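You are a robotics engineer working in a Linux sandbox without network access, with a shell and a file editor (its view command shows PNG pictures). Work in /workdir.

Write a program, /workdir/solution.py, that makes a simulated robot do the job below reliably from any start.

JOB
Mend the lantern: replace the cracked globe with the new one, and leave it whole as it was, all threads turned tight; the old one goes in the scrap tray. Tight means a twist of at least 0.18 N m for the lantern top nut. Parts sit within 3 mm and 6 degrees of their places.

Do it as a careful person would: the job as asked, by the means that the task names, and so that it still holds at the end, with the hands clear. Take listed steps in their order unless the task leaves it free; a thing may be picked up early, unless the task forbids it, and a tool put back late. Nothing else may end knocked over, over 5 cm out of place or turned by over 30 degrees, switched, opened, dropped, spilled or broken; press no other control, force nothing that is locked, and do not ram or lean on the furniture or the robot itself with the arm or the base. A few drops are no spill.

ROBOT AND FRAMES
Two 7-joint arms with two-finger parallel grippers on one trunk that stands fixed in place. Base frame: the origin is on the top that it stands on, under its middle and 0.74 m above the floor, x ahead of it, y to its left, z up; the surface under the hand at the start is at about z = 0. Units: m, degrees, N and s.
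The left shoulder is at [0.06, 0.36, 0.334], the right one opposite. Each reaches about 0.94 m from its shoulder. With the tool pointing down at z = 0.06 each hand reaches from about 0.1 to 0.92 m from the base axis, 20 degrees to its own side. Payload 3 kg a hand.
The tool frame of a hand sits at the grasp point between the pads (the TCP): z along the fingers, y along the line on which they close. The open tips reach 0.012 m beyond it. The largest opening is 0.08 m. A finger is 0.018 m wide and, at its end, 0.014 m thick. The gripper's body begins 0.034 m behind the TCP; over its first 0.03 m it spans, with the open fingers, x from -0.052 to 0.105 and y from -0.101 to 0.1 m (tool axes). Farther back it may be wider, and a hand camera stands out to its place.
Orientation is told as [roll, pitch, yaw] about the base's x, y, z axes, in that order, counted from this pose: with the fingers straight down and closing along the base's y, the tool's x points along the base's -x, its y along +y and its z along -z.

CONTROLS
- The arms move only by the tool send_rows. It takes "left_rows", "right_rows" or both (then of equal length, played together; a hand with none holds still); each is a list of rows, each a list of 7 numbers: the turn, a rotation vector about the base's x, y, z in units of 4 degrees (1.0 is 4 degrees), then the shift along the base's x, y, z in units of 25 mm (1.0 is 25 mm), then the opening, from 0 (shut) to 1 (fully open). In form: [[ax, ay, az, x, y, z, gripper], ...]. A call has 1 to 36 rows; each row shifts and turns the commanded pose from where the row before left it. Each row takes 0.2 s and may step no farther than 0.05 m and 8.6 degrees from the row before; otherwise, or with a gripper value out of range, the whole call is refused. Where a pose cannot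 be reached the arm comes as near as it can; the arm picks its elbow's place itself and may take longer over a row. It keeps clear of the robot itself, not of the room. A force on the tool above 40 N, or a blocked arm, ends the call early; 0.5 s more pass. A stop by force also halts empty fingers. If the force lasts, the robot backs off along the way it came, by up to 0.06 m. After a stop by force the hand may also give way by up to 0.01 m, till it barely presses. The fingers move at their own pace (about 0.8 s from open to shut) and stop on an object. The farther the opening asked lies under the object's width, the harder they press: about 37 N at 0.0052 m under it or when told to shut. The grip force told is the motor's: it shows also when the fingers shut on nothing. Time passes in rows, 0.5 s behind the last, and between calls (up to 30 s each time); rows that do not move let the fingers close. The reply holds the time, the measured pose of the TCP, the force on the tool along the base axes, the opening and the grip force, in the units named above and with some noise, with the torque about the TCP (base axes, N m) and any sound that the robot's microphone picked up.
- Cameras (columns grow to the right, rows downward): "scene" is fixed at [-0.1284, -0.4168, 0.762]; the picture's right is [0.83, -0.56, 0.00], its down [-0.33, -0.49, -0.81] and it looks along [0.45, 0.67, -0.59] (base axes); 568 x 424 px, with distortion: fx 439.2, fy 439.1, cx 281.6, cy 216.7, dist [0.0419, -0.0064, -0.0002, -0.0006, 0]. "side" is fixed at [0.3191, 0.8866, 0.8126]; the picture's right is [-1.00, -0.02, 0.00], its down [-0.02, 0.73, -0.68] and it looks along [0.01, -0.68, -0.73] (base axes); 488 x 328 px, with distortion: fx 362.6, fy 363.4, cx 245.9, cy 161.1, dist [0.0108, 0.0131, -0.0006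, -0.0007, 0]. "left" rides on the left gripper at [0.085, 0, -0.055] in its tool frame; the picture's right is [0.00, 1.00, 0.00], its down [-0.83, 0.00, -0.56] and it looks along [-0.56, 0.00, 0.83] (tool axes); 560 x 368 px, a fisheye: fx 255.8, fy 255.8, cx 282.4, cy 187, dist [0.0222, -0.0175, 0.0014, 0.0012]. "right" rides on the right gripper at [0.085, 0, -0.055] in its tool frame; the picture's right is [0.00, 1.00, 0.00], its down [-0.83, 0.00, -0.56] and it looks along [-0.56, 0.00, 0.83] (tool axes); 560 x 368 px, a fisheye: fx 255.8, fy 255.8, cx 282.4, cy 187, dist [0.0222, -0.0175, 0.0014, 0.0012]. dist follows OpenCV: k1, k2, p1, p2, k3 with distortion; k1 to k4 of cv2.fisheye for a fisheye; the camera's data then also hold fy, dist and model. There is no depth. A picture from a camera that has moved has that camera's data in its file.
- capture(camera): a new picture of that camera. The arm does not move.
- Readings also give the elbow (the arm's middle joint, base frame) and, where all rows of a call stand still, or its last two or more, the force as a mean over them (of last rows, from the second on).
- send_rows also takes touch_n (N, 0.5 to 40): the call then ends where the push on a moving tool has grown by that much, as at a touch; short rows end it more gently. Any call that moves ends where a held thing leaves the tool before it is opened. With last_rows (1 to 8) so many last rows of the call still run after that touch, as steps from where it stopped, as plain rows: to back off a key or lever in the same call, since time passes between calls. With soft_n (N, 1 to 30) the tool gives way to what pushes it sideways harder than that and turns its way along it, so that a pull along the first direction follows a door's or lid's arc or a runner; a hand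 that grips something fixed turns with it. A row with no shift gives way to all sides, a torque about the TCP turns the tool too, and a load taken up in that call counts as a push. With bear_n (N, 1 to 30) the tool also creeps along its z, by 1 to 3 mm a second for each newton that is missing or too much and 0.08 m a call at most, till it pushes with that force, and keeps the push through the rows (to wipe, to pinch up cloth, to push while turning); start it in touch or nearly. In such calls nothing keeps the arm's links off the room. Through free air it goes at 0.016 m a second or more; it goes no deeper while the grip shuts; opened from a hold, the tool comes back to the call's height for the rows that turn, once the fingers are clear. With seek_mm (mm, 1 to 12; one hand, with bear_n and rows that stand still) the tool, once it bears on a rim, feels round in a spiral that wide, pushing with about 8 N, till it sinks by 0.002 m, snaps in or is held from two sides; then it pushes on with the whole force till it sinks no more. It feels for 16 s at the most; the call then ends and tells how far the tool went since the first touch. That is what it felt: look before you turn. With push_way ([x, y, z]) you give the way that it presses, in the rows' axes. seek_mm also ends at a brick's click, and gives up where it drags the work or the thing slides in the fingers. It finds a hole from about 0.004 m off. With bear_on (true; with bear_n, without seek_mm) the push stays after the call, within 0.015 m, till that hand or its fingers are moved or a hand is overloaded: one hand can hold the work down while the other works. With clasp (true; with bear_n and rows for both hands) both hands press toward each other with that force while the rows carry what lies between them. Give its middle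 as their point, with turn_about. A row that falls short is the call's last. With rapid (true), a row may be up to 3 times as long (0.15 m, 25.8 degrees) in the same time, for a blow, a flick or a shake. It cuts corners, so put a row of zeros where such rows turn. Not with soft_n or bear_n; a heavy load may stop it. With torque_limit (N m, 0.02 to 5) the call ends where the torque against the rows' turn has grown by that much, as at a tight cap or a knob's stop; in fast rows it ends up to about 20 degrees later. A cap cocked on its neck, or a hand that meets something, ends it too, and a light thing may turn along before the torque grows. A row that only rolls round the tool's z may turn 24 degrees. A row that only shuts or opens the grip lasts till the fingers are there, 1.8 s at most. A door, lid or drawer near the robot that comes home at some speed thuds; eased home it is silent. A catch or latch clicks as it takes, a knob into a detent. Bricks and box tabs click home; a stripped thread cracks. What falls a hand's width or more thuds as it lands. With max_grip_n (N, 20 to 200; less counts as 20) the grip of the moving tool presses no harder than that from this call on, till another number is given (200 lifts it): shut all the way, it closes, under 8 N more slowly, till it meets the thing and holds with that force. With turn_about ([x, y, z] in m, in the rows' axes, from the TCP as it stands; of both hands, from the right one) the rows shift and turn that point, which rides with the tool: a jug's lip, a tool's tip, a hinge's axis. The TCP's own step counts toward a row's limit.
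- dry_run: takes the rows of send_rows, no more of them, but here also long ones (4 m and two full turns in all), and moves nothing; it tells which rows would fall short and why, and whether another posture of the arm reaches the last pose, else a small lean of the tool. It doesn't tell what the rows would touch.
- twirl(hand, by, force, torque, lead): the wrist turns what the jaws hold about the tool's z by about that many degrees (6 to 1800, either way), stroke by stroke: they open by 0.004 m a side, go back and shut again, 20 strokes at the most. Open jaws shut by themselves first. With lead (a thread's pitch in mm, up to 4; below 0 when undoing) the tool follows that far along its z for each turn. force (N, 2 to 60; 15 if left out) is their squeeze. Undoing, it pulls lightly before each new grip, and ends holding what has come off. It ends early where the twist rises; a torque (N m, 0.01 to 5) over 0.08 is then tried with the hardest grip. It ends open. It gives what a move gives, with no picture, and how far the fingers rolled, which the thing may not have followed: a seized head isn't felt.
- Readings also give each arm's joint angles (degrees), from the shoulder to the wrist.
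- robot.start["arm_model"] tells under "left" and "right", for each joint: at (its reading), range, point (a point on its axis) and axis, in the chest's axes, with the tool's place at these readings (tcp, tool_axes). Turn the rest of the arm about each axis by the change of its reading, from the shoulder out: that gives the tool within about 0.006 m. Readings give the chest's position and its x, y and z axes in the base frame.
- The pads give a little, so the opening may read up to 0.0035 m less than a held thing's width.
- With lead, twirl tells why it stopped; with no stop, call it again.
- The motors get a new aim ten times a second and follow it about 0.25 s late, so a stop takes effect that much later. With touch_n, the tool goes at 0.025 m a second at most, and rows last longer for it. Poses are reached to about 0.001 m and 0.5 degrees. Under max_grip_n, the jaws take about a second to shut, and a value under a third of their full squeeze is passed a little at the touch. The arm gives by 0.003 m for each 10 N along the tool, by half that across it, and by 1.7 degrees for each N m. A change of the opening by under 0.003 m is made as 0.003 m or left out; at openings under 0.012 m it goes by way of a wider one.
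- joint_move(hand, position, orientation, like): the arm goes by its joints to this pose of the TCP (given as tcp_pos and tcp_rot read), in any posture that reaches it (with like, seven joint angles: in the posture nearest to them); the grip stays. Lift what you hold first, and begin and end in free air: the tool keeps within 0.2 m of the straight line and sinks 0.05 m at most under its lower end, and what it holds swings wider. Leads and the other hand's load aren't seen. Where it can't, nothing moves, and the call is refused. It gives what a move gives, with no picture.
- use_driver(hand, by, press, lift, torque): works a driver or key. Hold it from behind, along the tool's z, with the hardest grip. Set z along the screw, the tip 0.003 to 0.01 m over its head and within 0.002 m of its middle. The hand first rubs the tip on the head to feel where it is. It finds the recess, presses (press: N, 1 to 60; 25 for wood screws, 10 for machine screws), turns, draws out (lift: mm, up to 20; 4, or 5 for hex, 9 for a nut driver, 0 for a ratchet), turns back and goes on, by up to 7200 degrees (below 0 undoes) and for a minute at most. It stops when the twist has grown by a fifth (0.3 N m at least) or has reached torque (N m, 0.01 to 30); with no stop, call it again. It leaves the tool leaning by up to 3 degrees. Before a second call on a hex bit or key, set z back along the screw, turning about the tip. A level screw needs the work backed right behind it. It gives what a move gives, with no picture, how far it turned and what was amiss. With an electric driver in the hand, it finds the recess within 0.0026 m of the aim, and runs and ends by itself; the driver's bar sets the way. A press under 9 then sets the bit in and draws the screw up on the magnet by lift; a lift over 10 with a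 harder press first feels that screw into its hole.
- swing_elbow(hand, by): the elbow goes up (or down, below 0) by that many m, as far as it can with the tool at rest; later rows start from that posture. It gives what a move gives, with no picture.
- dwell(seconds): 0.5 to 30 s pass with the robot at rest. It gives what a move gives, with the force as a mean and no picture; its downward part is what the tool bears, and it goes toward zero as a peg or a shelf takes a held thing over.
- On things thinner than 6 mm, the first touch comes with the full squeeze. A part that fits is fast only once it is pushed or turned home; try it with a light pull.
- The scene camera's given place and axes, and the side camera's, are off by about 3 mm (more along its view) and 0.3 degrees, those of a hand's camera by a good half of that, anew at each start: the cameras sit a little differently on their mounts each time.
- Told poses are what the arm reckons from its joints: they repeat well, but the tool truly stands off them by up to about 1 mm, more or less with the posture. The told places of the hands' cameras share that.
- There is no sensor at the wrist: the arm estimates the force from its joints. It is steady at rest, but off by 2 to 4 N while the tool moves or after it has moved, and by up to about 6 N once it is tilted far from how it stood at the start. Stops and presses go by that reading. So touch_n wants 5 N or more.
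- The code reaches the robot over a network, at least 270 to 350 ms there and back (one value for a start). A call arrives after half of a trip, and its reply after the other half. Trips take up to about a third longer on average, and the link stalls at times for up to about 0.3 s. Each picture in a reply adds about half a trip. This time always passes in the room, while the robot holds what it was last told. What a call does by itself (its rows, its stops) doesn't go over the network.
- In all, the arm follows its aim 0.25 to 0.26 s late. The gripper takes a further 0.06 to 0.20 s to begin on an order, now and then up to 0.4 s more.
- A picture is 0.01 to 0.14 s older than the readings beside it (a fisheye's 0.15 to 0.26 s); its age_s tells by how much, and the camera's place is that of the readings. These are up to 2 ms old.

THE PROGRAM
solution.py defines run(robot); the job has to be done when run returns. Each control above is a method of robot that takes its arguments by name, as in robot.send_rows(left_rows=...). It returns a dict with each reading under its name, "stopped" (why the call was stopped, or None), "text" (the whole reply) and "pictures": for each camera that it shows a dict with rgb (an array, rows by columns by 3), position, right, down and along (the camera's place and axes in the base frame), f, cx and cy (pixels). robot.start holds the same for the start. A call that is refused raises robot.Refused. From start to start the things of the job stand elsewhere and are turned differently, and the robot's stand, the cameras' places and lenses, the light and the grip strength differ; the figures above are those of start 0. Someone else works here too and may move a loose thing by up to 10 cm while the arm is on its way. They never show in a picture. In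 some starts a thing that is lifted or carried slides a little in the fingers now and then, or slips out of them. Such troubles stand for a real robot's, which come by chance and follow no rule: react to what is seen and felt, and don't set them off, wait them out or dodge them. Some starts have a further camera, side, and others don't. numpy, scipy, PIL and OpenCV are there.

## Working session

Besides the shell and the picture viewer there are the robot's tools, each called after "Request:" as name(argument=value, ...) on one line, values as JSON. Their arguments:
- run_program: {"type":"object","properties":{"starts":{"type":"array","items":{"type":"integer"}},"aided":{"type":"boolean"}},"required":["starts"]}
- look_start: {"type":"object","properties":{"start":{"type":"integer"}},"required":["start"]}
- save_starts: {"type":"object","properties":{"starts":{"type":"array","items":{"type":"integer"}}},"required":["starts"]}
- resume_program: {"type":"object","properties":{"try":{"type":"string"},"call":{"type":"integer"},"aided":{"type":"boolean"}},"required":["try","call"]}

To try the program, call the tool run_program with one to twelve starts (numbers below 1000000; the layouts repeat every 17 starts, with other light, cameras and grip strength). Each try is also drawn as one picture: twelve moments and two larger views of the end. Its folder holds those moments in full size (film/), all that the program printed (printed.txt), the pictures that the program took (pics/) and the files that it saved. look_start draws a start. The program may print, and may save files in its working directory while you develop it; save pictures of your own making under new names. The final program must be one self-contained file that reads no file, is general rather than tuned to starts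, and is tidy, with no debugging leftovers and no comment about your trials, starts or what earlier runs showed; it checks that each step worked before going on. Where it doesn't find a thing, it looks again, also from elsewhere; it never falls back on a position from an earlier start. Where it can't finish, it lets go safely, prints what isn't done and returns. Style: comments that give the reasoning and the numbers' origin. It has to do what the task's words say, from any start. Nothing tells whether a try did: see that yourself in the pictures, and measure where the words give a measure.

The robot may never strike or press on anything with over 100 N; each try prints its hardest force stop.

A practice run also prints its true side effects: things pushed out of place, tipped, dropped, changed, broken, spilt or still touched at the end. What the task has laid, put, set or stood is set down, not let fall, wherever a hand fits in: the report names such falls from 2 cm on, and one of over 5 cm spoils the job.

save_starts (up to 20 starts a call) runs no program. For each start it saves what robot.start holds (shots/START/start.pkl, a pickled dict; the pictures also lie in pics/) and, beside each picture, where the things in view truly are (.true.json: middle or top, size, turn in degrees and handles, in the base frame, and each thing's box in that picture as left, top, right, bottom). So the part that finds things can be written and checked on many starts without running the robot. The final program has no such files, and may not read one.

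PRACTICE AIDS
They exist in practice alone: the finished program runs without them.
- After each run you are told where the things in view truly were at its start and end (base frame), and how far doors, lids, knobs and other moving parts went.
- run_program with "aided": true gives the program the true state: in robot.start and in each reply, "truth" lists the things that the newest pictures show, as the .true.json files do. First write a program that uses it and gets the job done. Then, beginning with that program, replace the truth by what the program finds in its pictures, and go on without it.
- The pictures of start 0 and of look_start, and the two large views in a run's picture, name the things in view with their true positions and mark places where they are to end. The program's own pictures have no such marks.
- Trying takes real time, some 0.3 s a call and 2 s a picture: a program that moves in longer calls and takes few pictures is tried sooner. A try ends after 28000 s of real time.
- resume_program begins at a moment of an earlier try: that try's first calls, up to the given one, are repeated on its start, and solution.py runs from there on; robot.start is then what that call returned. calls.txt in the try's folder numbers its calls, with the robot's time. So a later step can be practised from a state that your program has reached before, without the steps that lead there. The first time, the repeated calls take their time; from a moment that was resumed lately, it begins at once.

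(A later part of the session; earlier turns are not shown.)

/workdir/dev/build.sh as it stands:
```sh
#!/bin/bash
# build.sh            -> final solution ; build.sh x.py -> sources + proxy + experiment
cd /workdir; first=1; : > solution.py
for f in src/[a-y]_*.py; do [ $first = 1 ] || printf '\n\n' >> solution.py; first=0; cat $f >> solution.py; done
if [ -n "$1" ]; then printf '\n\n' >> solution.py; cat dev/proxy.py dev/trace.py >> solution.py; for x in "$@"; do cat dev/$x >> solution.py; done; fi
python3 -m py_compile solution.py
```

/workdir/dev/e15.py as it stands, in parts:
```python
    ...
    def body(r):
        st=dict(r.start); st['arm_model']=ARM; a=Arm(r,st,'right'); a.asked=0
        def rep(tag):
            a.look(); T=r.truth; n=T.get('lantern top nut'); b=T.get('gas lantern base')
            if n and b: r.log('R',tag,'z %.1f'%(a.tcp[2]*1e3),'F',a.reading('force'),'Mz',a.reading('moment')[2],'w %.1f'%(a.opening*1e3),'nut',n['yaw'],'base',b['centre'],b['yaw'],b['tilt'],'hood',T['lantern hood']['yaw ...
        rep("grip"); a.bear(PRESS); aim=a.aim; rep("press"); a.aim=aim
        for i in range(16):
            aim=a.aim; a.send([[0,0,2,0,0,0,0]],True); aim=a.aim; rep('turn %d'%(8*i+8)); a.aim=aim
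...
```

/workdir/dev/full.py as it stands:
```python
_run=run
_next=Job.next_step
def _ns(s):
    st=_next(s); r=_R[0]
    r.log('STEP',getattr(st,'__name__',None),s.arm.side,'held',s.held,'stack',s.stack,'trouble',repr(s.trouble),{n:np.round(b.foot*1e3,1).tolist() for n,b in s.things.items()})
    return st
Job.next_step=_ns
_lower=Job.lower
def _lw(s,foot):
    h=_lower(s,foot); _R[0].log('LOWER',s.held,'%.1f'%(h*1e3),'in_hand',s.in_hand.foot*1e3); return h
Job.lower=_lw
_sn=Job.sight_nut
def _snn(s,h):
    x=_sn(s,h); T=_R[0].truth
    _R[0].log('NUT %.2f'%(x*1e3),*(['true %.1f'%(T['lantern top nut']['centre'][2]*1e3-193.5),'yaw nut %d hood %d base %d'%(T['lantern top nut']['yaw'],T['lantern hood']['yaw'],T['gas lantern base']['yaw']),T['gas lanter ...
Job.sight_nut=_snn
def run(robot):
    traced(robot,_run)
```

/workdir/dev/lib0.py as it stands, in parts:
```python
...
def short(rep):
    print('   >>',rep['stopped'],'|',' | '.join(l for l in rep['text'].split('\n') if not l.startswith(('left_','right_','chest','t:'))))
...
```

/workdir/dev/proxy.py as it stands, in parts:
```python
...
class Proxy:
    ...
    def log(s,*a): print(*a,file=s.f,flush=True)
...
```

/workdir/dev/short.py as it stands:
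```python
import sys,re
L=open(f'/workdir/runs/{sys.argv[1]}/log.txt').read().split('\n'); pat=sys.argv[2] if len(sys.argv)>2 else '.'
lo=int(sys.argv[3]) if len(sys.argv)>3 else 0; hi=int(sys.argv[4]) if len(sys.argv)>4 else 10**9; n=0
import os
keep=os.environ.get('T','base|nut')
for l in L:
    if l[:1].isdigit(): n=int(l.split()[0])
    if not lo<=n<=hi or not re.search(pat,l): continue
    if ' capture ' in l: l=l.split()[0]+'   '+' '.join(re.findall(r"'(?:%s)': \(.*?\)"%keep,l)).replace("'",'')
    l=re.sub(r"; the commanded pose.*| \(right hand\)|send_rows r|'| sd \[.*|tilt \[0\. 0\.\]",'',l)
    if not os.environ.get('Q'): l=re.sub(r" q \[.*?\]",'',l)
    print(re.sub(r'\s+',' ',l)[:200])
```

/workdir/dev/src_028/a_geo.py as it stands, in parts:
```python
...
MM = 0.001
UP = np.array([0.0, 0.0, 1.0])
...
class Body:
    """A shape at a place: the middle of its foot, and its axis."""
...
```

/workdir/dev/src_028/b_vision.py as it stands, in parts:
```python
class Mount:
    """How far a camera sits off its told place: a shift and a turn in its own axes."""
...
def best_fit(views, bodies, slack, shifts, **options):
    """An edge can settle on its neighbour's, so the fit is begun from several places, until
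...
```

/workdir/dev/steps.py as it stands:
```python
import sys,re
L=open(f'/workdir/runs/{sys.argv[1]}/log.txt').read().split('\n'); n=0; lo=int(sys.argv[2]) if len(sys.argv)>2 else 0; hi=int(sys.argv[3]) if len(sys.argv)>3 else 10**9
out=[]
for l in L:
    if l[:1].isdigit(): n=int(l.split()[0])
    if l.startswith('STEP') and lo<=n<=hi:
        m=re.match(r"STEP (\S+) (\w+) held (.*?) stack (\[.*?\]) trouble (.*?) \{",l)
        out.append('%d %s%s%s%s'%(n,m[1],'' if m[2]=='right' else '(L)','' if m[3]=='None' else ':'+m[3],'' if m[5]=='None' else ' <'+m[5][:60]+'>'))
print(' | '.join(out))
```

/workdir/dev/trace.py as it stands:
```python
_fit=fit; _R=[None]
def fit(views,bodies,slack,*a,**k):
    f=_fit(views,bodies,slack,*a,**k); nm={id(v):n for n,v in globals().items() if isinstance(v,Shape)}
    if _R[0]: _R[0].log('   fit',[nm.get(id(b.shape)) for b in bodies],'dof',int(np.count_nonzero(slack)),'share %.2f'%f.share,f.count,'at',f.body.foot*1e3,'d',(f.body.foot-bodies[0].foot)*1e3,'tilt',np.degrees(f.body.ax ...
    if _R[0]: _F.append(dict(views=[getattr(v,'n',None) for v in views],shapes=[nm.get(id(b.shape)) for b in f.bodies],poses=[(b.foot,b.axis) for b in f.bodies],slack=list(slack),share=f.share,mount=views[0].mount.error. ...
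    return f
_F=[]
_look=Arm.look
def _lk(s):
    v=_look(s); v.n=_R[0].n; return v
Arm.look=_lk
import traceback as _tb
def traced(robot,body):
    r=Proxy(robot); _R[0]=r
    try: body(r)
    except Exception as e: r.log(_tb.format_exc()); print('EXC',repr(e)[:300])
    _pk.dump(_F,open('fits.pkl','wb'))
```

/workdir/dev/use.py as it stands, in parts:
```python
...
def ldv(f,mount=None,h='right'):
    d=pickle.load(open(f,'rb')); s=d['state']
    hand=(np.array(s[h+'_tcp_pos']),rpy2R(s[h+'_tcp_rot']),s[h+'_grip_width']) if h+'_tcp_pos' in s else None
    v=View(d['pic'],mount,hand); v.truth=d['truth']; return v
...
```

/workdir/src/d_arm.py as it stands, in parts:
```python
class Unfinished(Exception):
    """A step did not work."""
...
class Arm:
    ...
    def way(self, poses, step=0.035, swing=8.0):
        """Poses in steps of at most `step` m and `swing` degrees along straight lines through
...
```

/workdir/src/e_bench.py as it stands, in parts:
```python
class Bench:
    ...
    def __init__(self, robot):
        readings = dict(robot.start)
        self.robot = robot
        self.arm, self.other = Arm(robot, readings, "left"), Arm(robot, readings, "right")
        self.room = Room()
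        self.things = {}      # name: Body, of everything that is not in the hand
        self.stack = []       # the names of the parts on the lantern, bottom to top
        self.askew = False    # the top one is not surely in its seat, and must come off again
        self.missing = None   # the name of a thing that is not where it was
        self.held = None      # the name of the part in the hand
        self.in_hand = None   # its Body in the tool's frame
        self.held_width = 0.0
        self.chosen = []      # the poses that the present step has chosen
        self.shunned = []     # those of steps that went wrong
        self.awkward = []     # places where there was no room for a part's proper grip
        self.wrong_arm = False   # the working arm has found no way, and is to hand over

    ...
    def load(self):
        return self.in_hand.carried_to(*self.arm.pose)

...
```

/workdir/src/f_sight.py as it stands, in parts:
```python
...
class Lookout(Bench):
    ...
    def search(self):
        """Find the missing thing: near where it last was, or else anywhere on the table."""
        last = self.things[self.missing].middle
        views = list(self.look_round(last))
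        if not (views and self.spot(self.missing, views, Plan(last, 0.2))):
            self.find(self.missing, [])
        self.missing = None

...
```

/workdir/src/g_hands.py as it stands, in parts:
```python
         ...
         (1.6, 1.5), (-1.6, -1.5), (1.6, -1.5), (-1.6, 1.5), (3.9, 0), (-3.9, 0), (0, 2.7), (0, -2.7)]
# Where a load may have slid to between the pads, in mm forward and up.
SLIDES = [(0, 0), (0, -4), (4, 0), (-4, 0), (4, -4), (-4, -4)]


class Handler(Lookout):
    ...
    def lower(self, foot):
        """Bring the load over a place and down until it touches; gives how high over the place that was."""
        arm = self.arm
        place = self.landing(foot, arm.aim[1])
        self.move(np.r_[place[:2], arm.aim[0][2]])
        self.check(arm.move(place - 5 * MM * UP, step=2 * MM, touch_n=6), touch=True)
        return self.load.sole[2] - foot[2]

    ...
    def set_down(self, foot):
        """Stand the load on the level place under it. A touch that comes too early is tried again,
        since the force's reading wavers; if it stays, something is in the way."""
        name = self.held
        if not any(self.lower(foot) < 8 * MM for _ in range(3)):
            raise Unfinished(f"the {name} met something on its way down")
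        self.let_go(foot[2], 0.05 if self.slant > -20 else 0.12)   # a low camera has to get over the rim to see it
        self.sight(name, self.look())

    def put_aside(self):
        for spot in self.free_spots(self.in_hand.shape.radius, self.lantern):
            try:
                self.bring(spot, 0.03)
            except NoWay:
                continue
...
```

```bash
cd /workdir; python3 dev/steps.py 030_start72 | cut -c1-1500; n=$(grep -n 'STEP put_aside right held new globe' runs/030_start72/log.txt | head -1 | cut -d: -f1); sed -n "$((n-12)),$((n+45))p" runs/030_start72/log.txt | grep -v ' dry ' | sed -E "s/ q \[[^]]*\]//; s/send_rows r//; s/tilt \[[^]]*\] sd.*//; s/'(base|nut|hood|tray|ring|cra)': \([^)]*\),? ?//g" | cut -c1-170
```

```text
0 survey(L) | 25 calibrate | 61 find_new_globe | 61 take_nut_off | 320 put_aside:nut | 331 pick | 342 put_aside:hood | 353 pick | 364 put_aside:ring | 375 pick | 388 back_off <Unfinished('the old globe slipped out of the fingers')> | 391 search | 408 pick | 421 scrap:old globe | 432 pick | 471 put_aside:new globe | 484 back_off:new globe <Unfinished('the new globe met something on its way down')> | 485 put_aside:new globe | 497 back_off:new globe <Unfinished('the new globe met something on its way down')> | 498 put_aside:new globe | 510 back_off:new globe <Unfinished('the new globe met something on its way down')> | 511 put_aside:new globe | 526 back_off:new globe <Unfinished('the new globe met something on its way down')> | 527 put_aside:new globe
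463 t774.7  3  [0.2186, 0.1775, 0.3552] [-0.1, 15.2, 103.5] F [-0.6, -0.5, 1.2] Mz -0.03 w 0.0795 0.1 
465 t785.8  8 {'touch_n': 12} [0.2195, 0.1781, 0.1079] [-0.1, 15.2, 103.6] F [0.4, -1.6, 0.5] Mz 0.15 w 0.0795 0.0 
466 capture right {'new': (218, 180, 35, -88, 0), }
   fit ['NEW_GLOBE'] dof 3 share 1.00 86 at [219.88 180.66   1.37] d [0.84 2.23 0.91] 
467 t787.4  1  [0.2199, 0.1798, 0.1078] [-0.1, 15.2, 103.6] F [0.0, -1.7, 0.2] Mz 0.01 w 0.0795 0.0 
468 t790.3  10 {'touch_n': 8} [0.2199, 0.1802, 0.0592] [-0.1, 15.2, 103.6] F [-0.9, -1.2, 0.9] Mz 0.06 w 0.0795 0.1 
469 t792.5  1 {'max_grip_n': 20} [0.2198, 0.1803, 0.0589] [-0.1, 15.1, 103.6] F [-0.9, -1.3, 0.7] Mz 0.08 w 0.0551 17.7 
470 capture right {'new': (219, 180, 35, -88, 0), }
   fit ['NEW_GLOBE'] dof 3 share 0.88 80 at [220.78 181.11   1.78] d [0.96 0.47 0.41] 
471 t795.1  6  [0.2192, 0.18, 0.0888] [-0.1, 15.1, 103.6] F [-1.9, -1.8, -0.5] Mz -0.05 w 0.0548 21.0 
STEP put_aside right held new globe stack [] trouble None {'base': [284.7, 115.5, 0.9], 'tray': [272.5, -160.0, 0.0], 'nut': [405.1, -3.4, 0.4], 'hood': [505.0, -124.9, 1
473 t797.7  6  [0.2194, 0.1804, 0.2889] [-0.1, 15.1, 103.6] F [-1.0, 0.6, -1.3] Mz -0.1 w 0.0548 21.3 
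475 t801.5  13  [0.4043, 0.076, 0.2887] [-0.1, 15.0, 6.8] F [0.1, -0.2, -1.1] Mz 0.15 w 0.0548 21.4 
477 t803.9  6  [0.4042, 0.076, 0.0869] [-0.1, 15.0, 6.8] F [-0.1, -1.3, -0.8] Mz 0.1 w 0.0548 21.1 
478 capture right {'new': (403, 76, 48, 176, 0), }
   fit ['NEW_GLOBE'] dof 3 share 0.18 78 at [405.69  76.07  29.47] d [ 0.71  1.13 -0.31] 
   fit ['NEW_GLOBE'] dof 3 share 0.12 83 at [405.26  74.55  23.89] d [ 0.28 -0.39 -1.89] 
   fit ['NEW_GLOBE'] dof 3 share 0.10 71 at [409.44  75.02  29.74] d [ 0.48 -0.4  -0.05] 
   fit ['NEW_GLOBE'] dof 3 share 0.22 95 at [399.4   74.98  28.04] d [-1.61  0.51 -1.74] 
   fit ['NEW_GLOBE'] dof 3 share 0.18 73 at [409.57  74.75  23.58] d [ 0.61 -0.67 -2.21] 
   fit ['NEW_GLOBE'] dof 3 share 0.30 96 at [401.17  74.01  23.97] d [ 0.15 -0.45 -1.81] 
479 t805.6  1  [0.404, 0.0761, 0.0871] [-0.1, 15.0, 6.8] F [-0.3, -1.2, -1.1] Mz 0.08 w 0.0548 20.7 
480 t808.3  18 {'touch_n': 6} [0.4046, 0.0767, 0.0735] [-0.1, 15.1, 6.8] F [-1.4, -0.7, -0.2] Mz -0.05 w 0.0548 21.3 stopped in row 10 (right hand): the force on the tool
LOWER new globe 16.4 in_hand [-15.42  -1.05  55.  ]
481 t809.4  1  [0.4036, 0.0766, 0.0736] [-0.1, 15.0, 6.8] F [-0.9, -0.5, -0.3] Mz -0.04 w 0.0548 21.1 
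482 t810.8  11 {'touch_n': 6} [0.4037, 0.0765, 0.0736] [-0.1, 15.1, 6.8] F [-1.6, -1.4, 0.2] Mz 0.0 w 0.0548 21.3 stopped in row 3 (right hand): the force on the tool cha
LOWER new globe 16.5 in_hand [-15.42  -1.05  55.  ]
483 t811.8  1  [0.4037, 0.0765, 0.0736] [-0.1, 15.1, 6.8] F [-1.6, -1.3, 0.0] Mz -0.01 w 0.0548 21.3 
484 t813.2  11 {'touch_n': 6} [0.4038, 0.0765, 0.0736] [-0.1, 15.1, 6.8] F [-1.6, -1.5, 0.6] Mz 0.07 w 0.0548 21.3 stopped in row 3 (right hand): the force on the tool ch
LOWER new globe 16.5 in_hand [-15.42  -1.05  55.  ]
STEP back_off right held new globe stack [] trouble Unfinished('the new globe met something on its way down') {'base': [284.7, 115.5, 0.9], 'tray': [272.5, -160.0, 0.0], 
485 t814.7  3  [0.4035, 0.0766, 0.1034] [-0.2, 15.1, 6.8] F [-0.6, -1.6, -1.2] Mz -0.07 w 0.0548 21.3 
STEP put_aside right held new globe stack [] trouble None {'base': [284.7, 115.5, 0.9], 'tray': [272.5, -160.0, 0.0], 'nut': [405.1, -3.4, 0.4], 'hood': [505.0, -124.9, 1
488 t817.6  6  [0.4048, 0.0763, 0.1034] [0.1, 15.1, -38.5] F [-0.4, -0.1, -1.8] Mz 0.07 w 0.0548 21.4 
490 t819.0  1  [0.4054, 0.0767, 0.0874] [0.1, 15.1, -38.5] F [0.2, -1.4, -0.5] Mz -0.03 w 0.0548 21.5 
491 capture right {'new': (404, 77, 49, 130, 0), }
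   fit ['NEW_GLOBE'] dof 3 share 0.13 82 at [406.93  74.78  26.69] d [ 1.69 -0.83 -3.59] 
   fit ['NEW_GLOBE'] dof 3 share 0.20 79 at [406.38  74.27  24.21] d [ 1.13 -1.35 -2.06] 
   fit ['NEW_GLOBE'] dof 3 share 0.12 74 at [408.45  72.46  24.7 ] d [ 0.08 -0.66 -5.58] 
   fit ['NEW_GLOBE'] dof 3 share 0.16 93 at [402.98  78.01  26.92] d [ 0.87 -0.09 -3.35] 
   fit ['NEW_GLOBE'] dof 3 share 0.20 76 at [407.96  72.72  23.38] d [-0.41 -0.4  -2.9 ] 
   fit ['NEW_GLOBE'] dof 3 share 0.25 93 at [403.12  78.22  22.08] d [ 1.    0.11 -4.19] 
492 t820.6  1  [0.4052, 0.0766, 0.0871] [0.1, 15.1, -38.4] F [0.0, -1.2, -0.9] Mz -0.03 w 0.0548 21.6 
493 t823.5  18 {'touch_n': 6} [0.4048, 0.0767, 0.0735] [0.1, 15.1, -38.4] F [-1.3, 0.0, -0.9] Mz -0.02 w 0.0548 21.5 stopped in row 10 (right hand): the force on the tool
LOWER new globe 16.4 in_hand [-15.42  -1.05  55.  ]
494 t824.5  1  [0.4048, 0.0767, 0.0735] [0.1, 15.1, -38.4] F [-1.3, 0.2, -1.2] Mz -0.02 w 0.0548 21.0 
495 t826.0  11 {'touch_n': 6} [0.4049, 0.0768, 0.0735] [0.1, 15.1, -38.4] F [-1.9, 0.0, -0.9] Mz 0.03 w 0.0548 21.2 stopped in row 3 (right hand): the force on the tool c
LOWER new globe 16.4 in_hand [-15.42  -1.05  55.  ]
496 t827.0  1  [0.4049, 0.0768, 0.0735] [0.1, 15.1, -38.4] F [-1.8, 0.2, -1.0] Mz 0.02 w 0.0548 21.3 
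497 t828.6  11 {'touch_n': 6} [0.4048, 0.0766, 0.0735] [0.1, 15.1, -38.4] F [-1.9, -0.3, -0.4] Mz 0.02 w 0.0548 21.2 stopped in row 3 (right hand): the force on the tool 
```

```bash
cd /workdir && cat > dev/t33.py <<'EOF'
# slides seen in all runs: truth of the load at 'bring' views against the in-hand model before the fit
import re,glob,sys,numpy as np,ast
K={'new globe':'new','old globe':'cra','nut':'nut','hood':'hood','ring':'ring'}; HH={'new globe':35,'old globe':35,'nut':6.5,'hood':12.5,'ring':10.5}
for f in sorted(glob.glob('/workdir/runs/02[3-9]_start*/log.txt')+glob.glob('/workdir/runs/0[3-9]?_start*/log.txt')):
    if len(sys.argv)>1 and not re.search(sys.argv[1],f): continue
    held=None;T=None;done=True;rot=None
    for l in open(f):
        m=re.match(r"STEP (\S+) (\w+) held (.*?) stack",l)
        if m: held=m[3] if m[3]!='None' else None; step=m[1]; done=held is None; T=None; continue
        m=re.match(r"(\d+) t\S+ send_rows . \d+ (\{.*?\})? ?\[(.*?)\] \[(.*?)\]",l)
        if m: rot=[float(x) for x in m[4].split(',')]
        if done: continue
        m=re.match(r"(\d+) capture \w+ (\{.*\})",l)
        if m: T=ast.literal_eval(m[2]).get(K[held]); n=m[1]; continue
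        m=re.match(r"\s+fit \['(\w+)'\] dof 3 share (\S+) \d+ at \[(.*?)\] d \[(.*?)\]",l)
        if m and T and m[1]!='LYING_GLOBE':
            exp=np.array(m[3].split(),float)-np.array(m[4].split(),float)+[0,0,HH[held]]; d=np.array(T[:3])-exp; done=True
            a=np.radians(rot[2]); fw=d[0]*np.cos(a)+d[1]*np.sin(a)
            if np.linalg.norm(d)>4.5 or T[4]>3: print(f.split('/')[-2],n,step,held,'slant %d'%rot[1],'fwd %.0f up %.0f'%(fw,d[2]),'tilt',T[4],'first share',m[2])
EOF
python3 dev/t33.py
```

```text
023_start41 486 put_aside nut slant 0 fwd -1 up -6 tilt 0 first share 0.23
027_start29 151 put_aside new globe slant -42 fwd 0 up 0 tilt 180 first share 1.00
027_start29 168 _seat new globe slant 45 fwd 0 up 0 tilt 180 first share 1.00
028_start58 480 seat nut slant 0 fwd -2 up -4 tilt 0 first share 0.87
029_start52 311 put_aside ring slant 0 fwd 1 up -4 tilt 0 first share 0.41
029_start63 522 seat new globe slant 45 fwd -0 up -3 tilt 180 first share 0.89
029_start66 327 put_aside ring slant 0 fwd 0 up -5 tilt 0 first share 0.97
030_start72 478 put_aside new globe slant 15 fwd -2 up -17 tilt 0 first share 0.18
030_start72 491 put_aside new globe slant 15 fwd -2 up -16 tilt 0 first share 0.13
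030_start72 504 put_aside new globe slant 15 fwd -1 up -22 tilt 1 first share 0.15
030_start72 520 put_aside new globe slant 15 fwd 1 up -22 tilt 0 first share 0.16
030_start72 533 put_aside new globe slant 15 fwd 0 up -21 tilt 0 first share 0.13
030_start79 302 put_aside hood slant 0 fwd 1 up -7 tilt 0 first share 0.16
030_start79 453 seat hood slant 0 fwd 1 up -5 tilt 0 first share 0.28
030_start82 321 put_aside hood slant 0 fwd 0 up -6 tilt 0 first share 0.19
030_start97 524 seat new globe slant 45 fwd -1 up -0 tilt 180 first share 0.91
```

```bash
cd /workdir && python3 - <<'EOF'
def sub(f,a,b):
    s=open(f).read(); assert s.count(a)==1,(f,a,s.count(a)); open(f,'w').write(s.replace(a,b))
G='src/g_hands.py'
sub(G,'''# Where a load may have slid to between the pads, in mm forward and up.
SLIDES = [(0, 0), (0, -4), (4, 0), (-4, 0), (4, -4), (-4, -4)]
''','''# Where a load may have slid to between the pads, in mm forward and up; they cover 24 mm of a globe.
SLIDES = [(0, -down) for down in range(0, 25, 3)] + [(4, 0), (-4, 0), (4, -4), (-4, -4)]
''')
sub(G,'''        """Stand the load on the level place under it. A touch that comes too early is tried again,
        since the force's reading wavers; if it stays, something is in the way."""
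        name = self.held
        if not any(self.lower(foot) < 8 * MM for _ in range(3)):
            raise Unfinished(f"the {name} met something on its way down")
''','''        """Stand the load on the level place under it. A touch that comes too early is tried again,
        since the force's reading wavers. If it comes twice at the same height, the load has slid
        down between the pads; if that is more than they cover, something is in the way."""
        name, before = self.held, np.inf
        for _ in range(4):
            height = self.lower(foot)
            if height < 8 * MM or before - MM < height < 25 * MM:
                break
            before = height
        else:
            self.awkward.append(foot)
            raise Unfinished(f"the {name} met something on its way down")
''')
sub('src/e_bench.py','''# places where there was no room for a part's proper grip''','''# places on the table that have proved too cramped''')
EOF
python3 dev/lint.py; cat > dev/t34.py <<'EOF'
exec(open('/workdir/dev/use.py').read())
def test(run,n):
    F=pickle.load(open(f'/workdir/runs/{run}/fits.pkl','rb')); f=[f for f in F if f['views']==[n]][0]; m=Mount(); m.error=f['mount']
    v=ldv(f'/workdir/runs/{run}/v{n:04d}.pkl',m); b=Body(globals()[f['shapes'][0]],*f['poses'][0]); oth=[Body(globals()[s],a,c) for s,a,c in f['others']]
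    ac=v.hand[1][:,1]; ax=np.column_stack([np.cross(ac,UP),ac,UP])
    g=best_fit([v],[b],[3*MM,MM,3*MM,0,0,0],[ax@[x,0,z]*MM for x,z in SLIDES],frame=ax,others=oth,reaches=(8,4,2.5,2))
    key={'NEW_GLOBE':'new globe','HOOD':'lantern hood','NUT':'lantern top nut','RING':'vent ring'}[f['shapes'][0]]
    print(run,n,'%.2f'%g.share,g.body.middle*1e3,v.truth[key]['centre'])
for n in(478,491,504,520,533): test('030_start72',n)
test('030_start79',302); test('030_start79',453); test('030_start82',321); test('029_start52',311)
EOF
python3 dev/t34.py
```

```text
030_start72 478 0.97 [405.87  76.31  49.87] [0.403, 0.076, 0.048]
030_start72 491 0.96 [406.47  76.79  50.53] [0.404, 0.077, 0.049]
030_start72 504 0.98 [405.5   76.54  44.75] [0.404, 0.076, 0.043]
030_start72 520 1.00 [406.41  75.46  45.12] [0.404, 0.075, 0.043]
030_start72 533 1.00 [405.49  74.16  45.16] [0.404, 0.074, 0.044]
030_start79 302 0.90 [ 486.41 -209.98   37.37] [0.488, -0.211, 0.036]
030_start79 453 0.90 [387.63 191.18 226.75] [0.389, 0.191, 0.226]
030_start82 321 0.95 [ 435.04 -108.32   36.76] [0.437, -0.109, 0.036]
029_start52 311 0.97 [438.55  77.57  35.99] [0.439, 0.079, 0.036]
```

```bash
cd /workdir && dev/build.sh full.py
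```

```text
(no output)
```

Request:
run_program(starts=[72,83,84,85,86,87,88,89,93,94,95,96], aided=true)

```text
start 72: the program ran to its end; ended at 1408 s after 903 calls; force stops 0; side effects: none; picture: runs/031_start72/film.png
truly, at the start (base frame, m): gas lantern base middle [0.275, 0.11, 0.099], turned -62.0 degrees; new globe middle [0.218, 0.18, 0.035], turned -88.0 degrees; lantern hood middle [0.275, 0.11, 0.174], turned -62.0 degrees; lantern top nut middle [0.275, 0.11, 0.193], turned -62.0 degrees; cracked globe middle [0.275, 0.11, 0.112], turned -62.0 degrees; scrap tray top [0.27, -0.16, 0.004], turned -90.0 degrees; leaflet middle [0.562, 0.245, 0.133], turned -77.0 degrees
truly, at the end (base frame, m): gas lantern base middle [0.282, 0.122, 0.099], turned -63.0 degrees; new globe middle [0.282, 0.121, 0.112], turned 134.0 degrees; lantern hood middle [0.282, 0.122, 0.174], turned -60.0 degrees; lantern top nut middle [0.282, 0.122, 0.193], turned -29.0 degrees; cracked globe middle [0.27, -0.161, 0.039], turned -77.0 degrees; scrap tray top [0.27, -0.16, 0.004], turned -90.0 degrees; leaflet middle [0.562, 0.245, 0.133], turned -77.0 degrees; scrap tray middle [0.27, -0.16, 0.015], turned -90.0 degrees
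Trying again: the nut slipped out of the fingers.
Trying again: the hood slipped out of the fingers.
The nut is tight: it stood a twist of 0.27 and then of 0.34 N m.
Done: the lantern is whole with the new globe, and the old globe is in the tray.

start 83: the program ran to its end; ended at 1242 s after 763 calls; force stops 0; side effects: none; picture: runs/031_start83/film.png
truly, at the start (base frame, m): gas lantern base middle [0.268, 0.079, 0.099], turned -134.0 degrees; new globe middle [0.382, 0.15, 0.035], turned -93.0 degrees; vent ring middle [0.268, 0.079, 0.152], turned -134.0 degrees; lantern hood middle [0.268, 0.079, 0.174], turned -134.0 degrees; lantern top nut middle [0.268, 0.079, 0.193], turned -134.0 degrees; cracked globe middle [0.268, 0.079, 0.112], turned -134.0 degrees; scrap tray top [0.316, -0.192, 0.004], turned -92.0 degrees; leaflet middle [0.651, 0.211, 0.133], turned -98.0 degrees; leaflet middle [0.981, -0.1, 0.133], turned 90.0 degrees
truly, at the end (base frame, m): gas lantern base middle [0.277, 0.08, 0.099], turned -135.0 degrees; new globe middle [0.277, 0.079, 0.112], turned -120.0 degrees; vent ring middle [0.277, 0.079, 0.151], turned 0.0 degrees; lantern hood middle [0.277, 0.079, 0.174], turned -136.0 degrees; lantern top nut middle [0.277, 0.08, 0.193], turned 118.0 degrees; cracked globe middle [0.316, -0.192, 0.039], turned -162.0 degrees; scrap tray top [0.316, -0.192, 0.004], turned -92.0 degrees; scrap tray middle [0.316, -0.192, 0.015], turned -92.0 degrees; leaflet middle [0.651, 0.211, 0.133], turned -98.0 degrees
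The nut is tight: it stood a twist of 0.38 and then of 0.41 N m.
Done: the lantern is whole with the new globe, and the old globe is in the tray.

start 84: the program ran to its end; ended at 1552 s after 1050 calls; force stops 0; side effects: none; picture: runs/031_start84/film.png
truly, at the start (base frame, m): gas lantern base middle [0.319, 0.116, 0.099], turned -140.0 degrees; new globe middle [0.41, 0.208, 0.035], turned -98.0 degrees; lantern hood middle [0.319, 0.116, 0.174], turned -140.0 degrees; lantern top nut middle [0.319, 0.116, 0.193], turned -140.0 degrees; cracked globe middle [0.319, 0.116, 0.112], turned -140.0 degrees; scrap tray top [0.32, -0.21, 0.004], turned -90.0 degrees; leaflet middle [0.666, 0.193, 0.133], turned -92.0 degrees
truly, at the end (base frame, m): gas lantern base middle [0.32, 0.131, 0.099], turned -142.0 degrees; new globe middle [0.32, 0.131, 0.112], turned -137.0 degrees; lantern hood middle [0.32, 0.131, 0.174], turned 176.0 degrees; lantern top nut middle [0.32, 0.131, 0.193], turned -79.0 degrees; cracked globe middle [0.321, -0.21, 0.039], turned -161.0 degrees; scrap tray top [0.32, -0.21, 0.004], turned -90.0 degrees; leaflet middle [0.666, 0.193, 0.133], turned -92.0 degrees; scrap tray middle [0.32, -0.21, 0.015], turned -90.0 degrees
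The nut is tight: it stood a twist of 0.21 and then of 0.31 N m.
Done: the lantern is whole with the new globe, and the old globe is in the tray.

start 85: the program ran to its end; ended at 1019 s after 677 calls; force stops 0; side effects: none; picture: runs/031_start85/film.png
truly, at the start (base frame, m): gas lantern base middle [0.329, 0.187, 0.099], turned -11.0 degrees; new globe middle [0.209, 0.178, 0.035], turned -62.0 degrees; lantern hood middle [0.329, 0.187, 0.174], turned -11.0 degrees; lantern top nut middle [0.329, 0.187, 0.193], turned -11.0 degrees; cracked globe middle [0.329, 0.187, 0.112], turned -11.0 degrees; scrap tray top [0.27, -0.06, 0.004], turned -90.0 degrees; leaflet middle [0.567, 0.426, 0.133], turned -78.0 degrees; scrap tray middle [0.27, -0.06, 0.015], turned -90.0 degrees
truly, at the end (base frame, m): gas lantern base middle [0.33, 0.188, 0.099], turned -14.0 degrees; new globe middle [0.331, 0.187, 0.112], turned -76.0 degrees; lantern hood middle [0.331, 0.188, 0.174], turned -14.0 degrees; lantern top nut middle [0.33, 0.188, 0.193], turned -63.0 degrees; cracked globe middle [0.272, -0.058, 0.039], turned -5.0 degrees; scrap tray top [0.27, -0.06, 0.004], turned -90.0 degrees; scrap tray middle [0.27, -0.06, 0.015], turned -90.0 degrees; leaflet middle [0.567, 0.426, 0.133], turned -78.0 degrees
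The nut is tight: it stood a twist of 0.40 and then of 0.42 N m.
Done: the lantern is whole with the new globe, and the old globe is in the tray.

start 86: the program ran to its end; ended at 1125 s after 716 calls; force stops 0; side effects: none; picture: runs/031_start86/film.png
truly, at the start (base frame, m): gas lantern base middle [0.278, 0.078, 0.099], turned -42.0 degrees; new globe middle [0.123, 0.197, 0.035], turned -84.0 degrees; lantern hood middle [0.278, 0.078, 0.174], turned -42.0 degrees; lantern top nut middle [0.278, 0.078, 0.193], turned -42.0 degrees; cracked globe middle [0.278, 0.078, 0.112], turned -42.0 degrees; scrap tray top [0.27, -0.16, 0.004], turned -90.0 degrees; leaflet middle [0.607, 0.33, 0.133], turned -87.0 degrees
truly, at the end (base frame, m): gas lantern base middle [0.285, 0.081, 0.099], turned -41.0 degrees; new globe middle [0.285, 0.08, 0.112], turned -108.0 degrees; lantern hood middle [0.285, 0.081, 0.174], turned -40.0 degrees; lantern top nut middle [0.285, 0.081, 0.193], turned -89.0 degrees; cracked globe middle [0.272, -0.159, 0.039], turned -43.0 degrees; scrap tray top [0.27, -0.16, 0.004], turned -90.0 degrees; scrap tray middle [0.27, -0.16, 0.015], turned -90.0 degrees
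The nut is tight: it stood a twist of 0.24 and then of 0.25 N m.
Done: the lantern is whole with the new globe, and the old globe is in the tray.

start 87: the program ran to its end; ended at 1418 s after 902 calls; force stops 0; side effects: none; picture: runs/031_start87/film.png
truly, at the start (base frame, m): gas lantern base middle [0.207, 0.118, 0.099], turned -153.0 degrees; new globe middle [0.336, 0.104, 0.035], turned -125.0 degrees; lantern hood middle [0.207, 0.118, 0.174], turned -153.0 degrees; lantern top nut middle [0.207, 0.118, 0.193], turned -153.0 degrees; cracked globe middle [0.207, 0.118, 0.112], turned -153.0 degrees; scrap tray top [0.336, -0.091, 0.004], turned -63.0 degrees; scrap tray middle [0.336, -0.091, 0.015], turned -63.0 degrees
truly, at the end (base frame, m): gas lantern base middle [0.216, 0.131, 0.099], turned -155.0 degrees; new globe middle [0.216, 0.132, 0.112], turned 164.0 degrees; lantern hood middle [0.216, 0.132, 0.174], turned -153.0 degrees; lantern top nut middle [0.216, 0.131, 0.193], turned -174.0 degrees; cracked globe middle [0.341, -0.094, 0.039], turned 95.0 degrees; scrap tray top [0.336, -0.091, 0.004], turned -63.0 degrees; scrap tray middle [0.336, -0.091, 0.015], turned -63.0 degrees; leaflet middle [0.596, 0.244, 0.133], turned -94.0 degrees
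Trying again: the old globe slipped out of the fingers.
Trying again: the ring slipped out of the fingers.
Trying again: the nut slipped out of the fingers.
The nut is tight: it stood a twist of 0.27 and then of 0.39 N m.
Done: the lantern is whole with the new globe, and the old globe is in the tray.

start 88: the program ran to its end; ended at 1052 s after 709 calls; force stops 0; side effects: none; picture: runs/031_start88/film.png
truly, at the start (base frame, m): gas lantern base middle [0.378, 0.156, 0.099], turned -60.0 degrees; new globe middle [0.214, 0.275, 0.035], turned -71.0 degrees; lantern hood middle [0.378, 0.156, 0.174], turned -60.0 degrees; lantern top nut middle [0.378, 0.156, 0.193], turned -60.0 degrees; cracked globe middle [0.378, 0.156, 0.112], turned -60.0 degrees; scrap tray top [0.27, -0.06, 0.004], turned -90.0 degrees; leaflet middle [0.595, 0.45, 0.133], turned -95.0 degrees; scrap tray middle [0.27, -0.06, 0.015], turned -90.0 degrees
truly, at the end (base frame, m): gas lantern base middle [0.382, 0.175, 0.099], turned -69.0 degrees; new globe middle [0.381, 0.176, 0.112], turned 43.0 degrees; lantern hood middle [0.381, 0.176, 0.174], turned -70.0 degrees; lantern top nut middle [0.382, 0.175, 0.193], turned -89.0 degrees; cracked globe middle [0.275, -0.061, 0.039], turned -84.0 degrees; scrap tray top [0.27, -0.06, 0.004], turned -90.0 degrees; scrap tray middle [0.27, -0.06, 0.015], turned -90.0 degrees; leaflet middle [0.595, 0.45, 0.133], turned -95.0 degrees
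The nut is tight: it stood a twist of 0.25 and then of 0.32 N m.
Done: the lantern is whole with the new globe, and the old globe is in the tray.

start 89: the program ran to its end; ended at 1486 s after 950 calls; force stops 0; side effects: none; picture: runs/031_start89/film.png
truly, at the start (base frame, m): gas lantern base middle [0.275, 0.11, 0.099], turned -62.0 degrees; new globe middle [0.218, 0.18, 0.035], turned -88.0 degrees; vent ring middle [0.275, 0.11, 0.152], turned -62.0 degrees; lantern hood middle [0.275, 0.11, 0.174], turned -62.0 degrees; lantern top nut middle [0.275, 0.11, 0.193], turned -62.0 degrees; cracked globe middle [0.275, 0.11, 0.112], turned -62.0 degrees; scrap tray top [0.27, -0.16, 0.004], turned -90.0 degrees; leaflet middle [0.562, 0.245, 0.133], turned -77.0 degrees
truly, at the end (base frame, m): gas lantern base middle [0.286, 0.117, 0.099], turned -60.0 degrees; new globe middle [0.286, 0.118, 0.112], turned 137.0 degrees; vent ring middle [0.286, 0.118, 0.151], turned -61.0 degrees; lantern hood middle [0.286, 0.118, 0.174], turned -49.0 degrees; lantern top nut middle [0.286, 0.117, 0.193], turned -16.0 degrees; cracked globe middle [0.27, -0.16, 0.039], turned -17.0 degrees; scrap tray top [0.27, -0.16, 0.004], turned -90.0 degrees; leaflet middle [0.562, 0.245, 0.133], turned -77.0 degrees; scrap tray middle [0.27, -0.16, 0.015], turned -90.0 degrees
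Trying again: the hood is not where it was.
The nut is tight: it stood a twist of 0.25 and then of 0.32 N m.
Done: the lantern is whole with the new globe, and the old globe is in the tray.

start 93: the program ran to its end; ended at 1248 s after 794 calls; force stops 1, the hardest at 42 N; side effects: none; picture: runs/031_start93/film.png
truly, at the start (base frame, m): gas lantern base middle [0.269, 0.07, 0.099], turned -158.0 degrees; new globe middle [0.436, 0.154, 0.035], turned -110.0 degrees; lantern hood middle [0.269, 0.07, 0.174], turned -158.0 degrees; lantern top nut middle [0.269, 0.07, 0.193], turned -158.0 degrees; cracked globe middle [0.269, 0.07, 0.112], turned -158.0 degrees; scrap tray top [0.32, -0.21, 0.004], turned -90.0 degrees; leaflet middle [0.63, 0.301, 0.133], turned -101.0 degrees
truly, at the end (base frame, m): gas lantern base middle [0.286, 0.076, 0.099], turned -153.0 degrees; new globe middle [0.286, 0.075, 0.112], turned -136.0 degrees; lantern hood middle [0.286, 0.076, 0.174], turned -151.0 degrees; lantern top nut middle [0.286, 0.076, 0.193], turned 15.0 degrees; cracked globe middle [0.319, -0.211, 0.039], turned 180.0 degrees; scrap tray top [0.32, -0.21, 0.004], turned -90.0 degrees; scrap tray middle [0.32, -0.21, 0.015], turned -90.0 degrees
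Trying again: the hand was stopped: the force on the tool passed its limit at 42 N (the readings are from after the stop).
The nut is tight: it stood a twist of 0.31 and then of 0.31 N m.
Done: the lantern is whole with the new globe, and the old globe is in the tray.

start 94: the program ran to its end; ended at 863 s after 580 calls; force stops 0; side effects: none; picture: runs/031_start94/film.png
truly, at the start (base frame, m): gas lantern base middle [0.273, 0.08, 0.099], turned -138.0 degrees; new globe middle [0.383, 0.065, 0.035], turned -108.0 degrees; vent ring middle [0.273, 0.08, 0.152], turned -138.0 degrees; lantern hood middle [0.273, 0.08, 0.174], turned -138.0 degrees; lantern top nut middle [0.273, 0.08, 0.193], turned -138.0 degrees; cracked globe middle [0.273, 0.08, 0.112], turned -138.0 degrees; scrap tray top [0.255, -0.147, 0.004], turned 62.0 degrees; leaflet middle [0.62, 0.203, 0.133], turned -104.0 degrees
truly, at the end (base frame, m): gas lantern base middle [0.273, 0.081, 0.099], turned -137.0 degrees; new globe middle [0.353, -0.238, 0.035], turned 175.0 degrees; vent ring middle [0.495, -0.3, 0.011], turned 168.0 degrees; lantern hood middle [0.434, -0.079, 0.013], turned -137.0 degrees; lantern top nut middle [0.493, -0.158, 0.007], turned -168.0 degrees; cracked globe middle [0.256, -0.15, 0.039], turned -154.0 degrees; scrap tray top [0.255, -0.147, 0.004], turned 62.0 degrees; scrap tray middle [0.255, -0.147, 0.015], turned 62.0 degrees; leaflet middle [0.62, 0.203, 0.133], turned -104.0 degrees
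Trying again: the right hand finds no clear way to [0.27 0.08 0.14].
Trying again: the new globe is not where it was.
Not done, as the new globe is nowhere to be seen: the new globe is not on the lantern; the ring is not on the lantern; the hood is not on the lantern; the nut is not on the lantern; the nut is not tight.

start 95: the program ran to its end; ended at 727 s after 462 calls; force stops 0; side effects: none; picture: runs/031_start95/film.png
truly, at the start (base frame, m): gas lantern base middle [0.309, 0.141, 0.099], turned -71.0 degrees; new globe middle [0.245, 0.342, 0.035], turned -81.0 degrees; lantern hood middle [0.309, 0.141, 0.174], turned -71.0 degrees; lantern top nut middle [0.309, 0.141, 0.193], turned -71.0 degrees; cracked globe middle [0.309, 0.141, 0.112], turned -71.0 degrees; scrap tray top [0.27, -0.06, 0.004], turned -90.0 degrees; leaflet middle [0.611, 0.326, 0.133], turned -90.0 degrees
truly, at the end (base frame, m): gas lantern base middle [0.319, 0.145, 0.099], turned -63.0 degrees; new globe middle [0.245, 0.342, 0.035], turned -81.0 degrees; vent ring middle [0.438, 0.046, 0.011], turned -34.0 degrees; lantern hood middle [0.478, -0.175, 0.013], turned -102.0 degrees; lantern top nut middle [0.499, -0.034, 0.007], turned -145.0 degrees; cracked globe middle [0.272, -0.062, 0.039], turned -101.0 degrees; scrap tray top [0.27, -0.06, 0.004], turned -90.0 degrees; leaflet middle [0.611, 0.326, 0.133], turned -90.0 degrees; scrap tray middle [0.27, -0.06, 0.015], turned -90.0 degrees
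Trying again: the new globe is not where it was.
Not done, as the new globe is nowhere to be seen: the new globe is not on the lantern; the ring is not on the lantern; the hood is not on the lantern; the nut is not on the lantern; the nut is not tight.

start 96: the program ran to its end; ended at 773 s after 502 calls; force stops 0; side effects: lamp glass broken; picture: runs/031_start96/film.png
truly, at the start (base frame, m): gas lantern base middle [0.376, 0.183, 0.099], turned -49.0 degrees; new globe middle [0.415, 0.283, 0.035], turned -75.0 degrees; lantern hood middle [0.376, 0.183, 0.174], turned -49.0 degrees; lantern top nut middle [0.376, 0.183, 0.193], turned -49.0 degrees; cracked globe middle [0.376, 0.183, 0.112], turned -49.0 degrees; scrap tray top [0.32, -0.06, 0.004], turned -90.0 degrees; leaflet middle [0.623, 0.268, 0.133], turned -85.0 degrees; potted parsley middle [0.679, -0.378, 0.121], turned -69.0 degrees; scrap tray middle [0.32, -0.06, 0.015], turned -90.0 degrees
truly, at the end (base frame, m): gas lantern base middle [0.392, 0.188, 0.099], turned -32.0 degrees; new globe middle [-3.284, -15.279, -60.745], turned -126.0 degrees; vent ring middle [0.453, 0.049, 0.011], turned -14.0 degrees; lantern hood middle [0.474, -0.232, 0.013], turned -73.0 degrees; lantern top nut middle [0.553, -0.111, 0.007], turned -70.0 degrees; cracked globe middle [0.32, -0.062, 0.039], turned -41.0 degrees; scrap tray top [0.32, -0.06, 0.004], turned -90.0 degrees; leaflet middle [0.623, 0.268, 0.133], turned -85.0 degrees; scrap tray middle [0.32, -0.06, 0.015], turned -90.0 degrees
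Trying again: the new globe slipped out of the fingers.
Not done, as the new globe is nowhere to be seen: the new globe is not on the lantern; the ring is not on the lantern; the hood is not on the lantern; the nut is not on the lantern; the nut is not tight.
```

```bash
cd /workdir; for s in 94 95 96 84; do echo "== $s"; python3 dev/steps.py 031_start$s | sed 's/.*scrap:old globe/.../' | cut -c1-900; done; cat > dev/sh.sh <<'EOF'
#!/bin/bash
# sh.sh RUN lo hi [regex]
T="${T:-new}" python3 /workdir/dev/short.py $1 "${4:-^[0-9]|fit|LOWER}" $2 $3 | grep -v 'dry every' | sed -E 's/ tilt \[.*//; s/ F \[[^]]*\] Mz [^ ]*//' | cut -c1-${W:-150}
EOF
chmod +x dev/sh.sh; n=$(python3 dev/steps.py 031_start96 | grep -oE '[0-9]+ back_off' | head -1 | cut -d' ' -f1); dev/sh.sh 031_start96 $((n-14)) $((n+25))
```

```text
== 94
... | 386 pick | 414 put_aside:new globe | 426 pick | 438 seat:new globe | 438 back_off:new globe <NoWay('the right hand finds no clear way to [0.27 0.08 0.14]> | 439 put_aside:new globe | 450 change_arms | 456 calibrate(L) | 502 pick(L) | 508 back_off(L) <Unfinished('the new globe is not where it was')> | 511 search(L)
== 95
... | 332 pick | 349 back_off <Unfinished('the new globe is not where it was')> | 352 search
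== 96
... | 362 pick | 394 put_aside:new globe | 396 back_off <Unfinished('the new globe slipped out of the fingers')> | 399 search
== 84
... | 341 pick | 353 seat:new globe | 365 pick | 376 seat:ring | 388 pick | 399 seat:hood | 410 pick | 421 seat:nut | 432 tighten | 1036 inspect | 1050 None
382 t607.4 18 [0.403, 0.2534, 0.3046] [0.0, 30.2, 118.8] w 0.0797 0.1 
383 dry right hand would fall short: row 1 (row 1: the arm is stretched; short by 0.011 m and 1.0 degrees; no clear posture reaches the last pose from
386 t609.8 2 [0.4157, 0.2841, 0.3049] [0.1, 15.3, 121.2] w 0.0797 0.0 
388 t619.0 6 {touch_n: 12} [0.4163, 0.2834, 0.1064] [0.1, 15.3, 121.1] w 0.0797 0.0 
389 new: (415, 283, 35, -75, 0)
 fit [NEW_GLOBE] dof 3 share 1.00 87 at [415.69 284.16 0.78] d [0.37 0.54 1.69] 
390 t620.6 1 [0.4153, 0.284, 0.1056] [0.1, 15.3, 121.1] w 0.0797 0.1 
391 t623.5 10 {touch_n: 8} [0.4158, 0.2845, 0.0583] [0.1, 15.3, 121.2] w 0.0797 0.1 
392 t625.5 1 {max_grip_n: 20} [0.4165, 0.2838, 0.0585] [0.1, 14.8, 121.1] w 0.0554 17.0 
393 new: (416, 284, 35, -74, 0)
 fit [NEW_GLOBE] dof 3 share 0.85 79 at [416.71 284.92 1.08] d [0.67 0.55 0.3 ]
394 t627.9 5 [0.4163, 0.2842, 0.0885] [0.1, 14.8, 121.1] w 0.0554 17.6 
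396 t631.7 6 [0.4155, 0.2835, 0.2013] [0.0, 15.0, 121.1] w 0.0416 0.0 stopped in row 4: the held thing left the tool
397 t632.8 1 [0.4156, 0.2835, 0.2014] [0.0, 15.0, 121.1] w 0.0154 0.1 
398 t634.1 1 [0.4156, 0.2835, 0.2013] [0.0, 15.0, 121.1] w 0.0308 0.1 
399 t635.5 3 [0.4154, 0.2839, 0.2311] [0.0, 14.9, 121.1] w 0.0308 0.0 
401 t637.3 3 [0.4156, 0.2835, 0.3046] [0.1, 14.9, 121.2] w 0.0308 0.1 
403 t642.1 18 [0.355, 0.3178, 0.3049] [0.0, 2.1, -7.6] w 0.0308 0.0 
405 t644.0 3 [0.3465, 0.3232, 0.3046] [0.2, -0.1, -29.1] w 0.0308 0.0 
406 new: (-3284, -15279, -60745, -126, 99)
409 t648.6 12 [0.3775, 0.2145, 0.306] [0.0, -0.1, 61.3] w 0.0308 0.1 
410 new: (-3284, -15279, -60745, -126, 99)
413 t653.3 12 [0.4869, 0.2456, 0.3056] [0.1, 0.1, 151.4] w 0.0308 0.1 
414 new: (-3284, -15279, -60745, -126, 99)
 fit [NEW_GLOBE] dof 3 share 0.22 138 at [385.07 181.19 76.99] d [-7.64 -7.68 -0.51] 
416 t655.9 3 [0.4867, 0.2454, 0.3797] [0.0, 0.1, 151.1] w 0.0308 0.2 
418 t660.7 18 [0.501, -0.0875, 0.3806] [0.3, 25.4, 36.2] w 0.0308 0.2 
420 t662.1 1 [0.502, -0.1055, 0.3801] [-0.2, 26.7, 30.1] w 0.0308 0.1 
421 new: (-3284, -15279, -60745, -126, 99)
```

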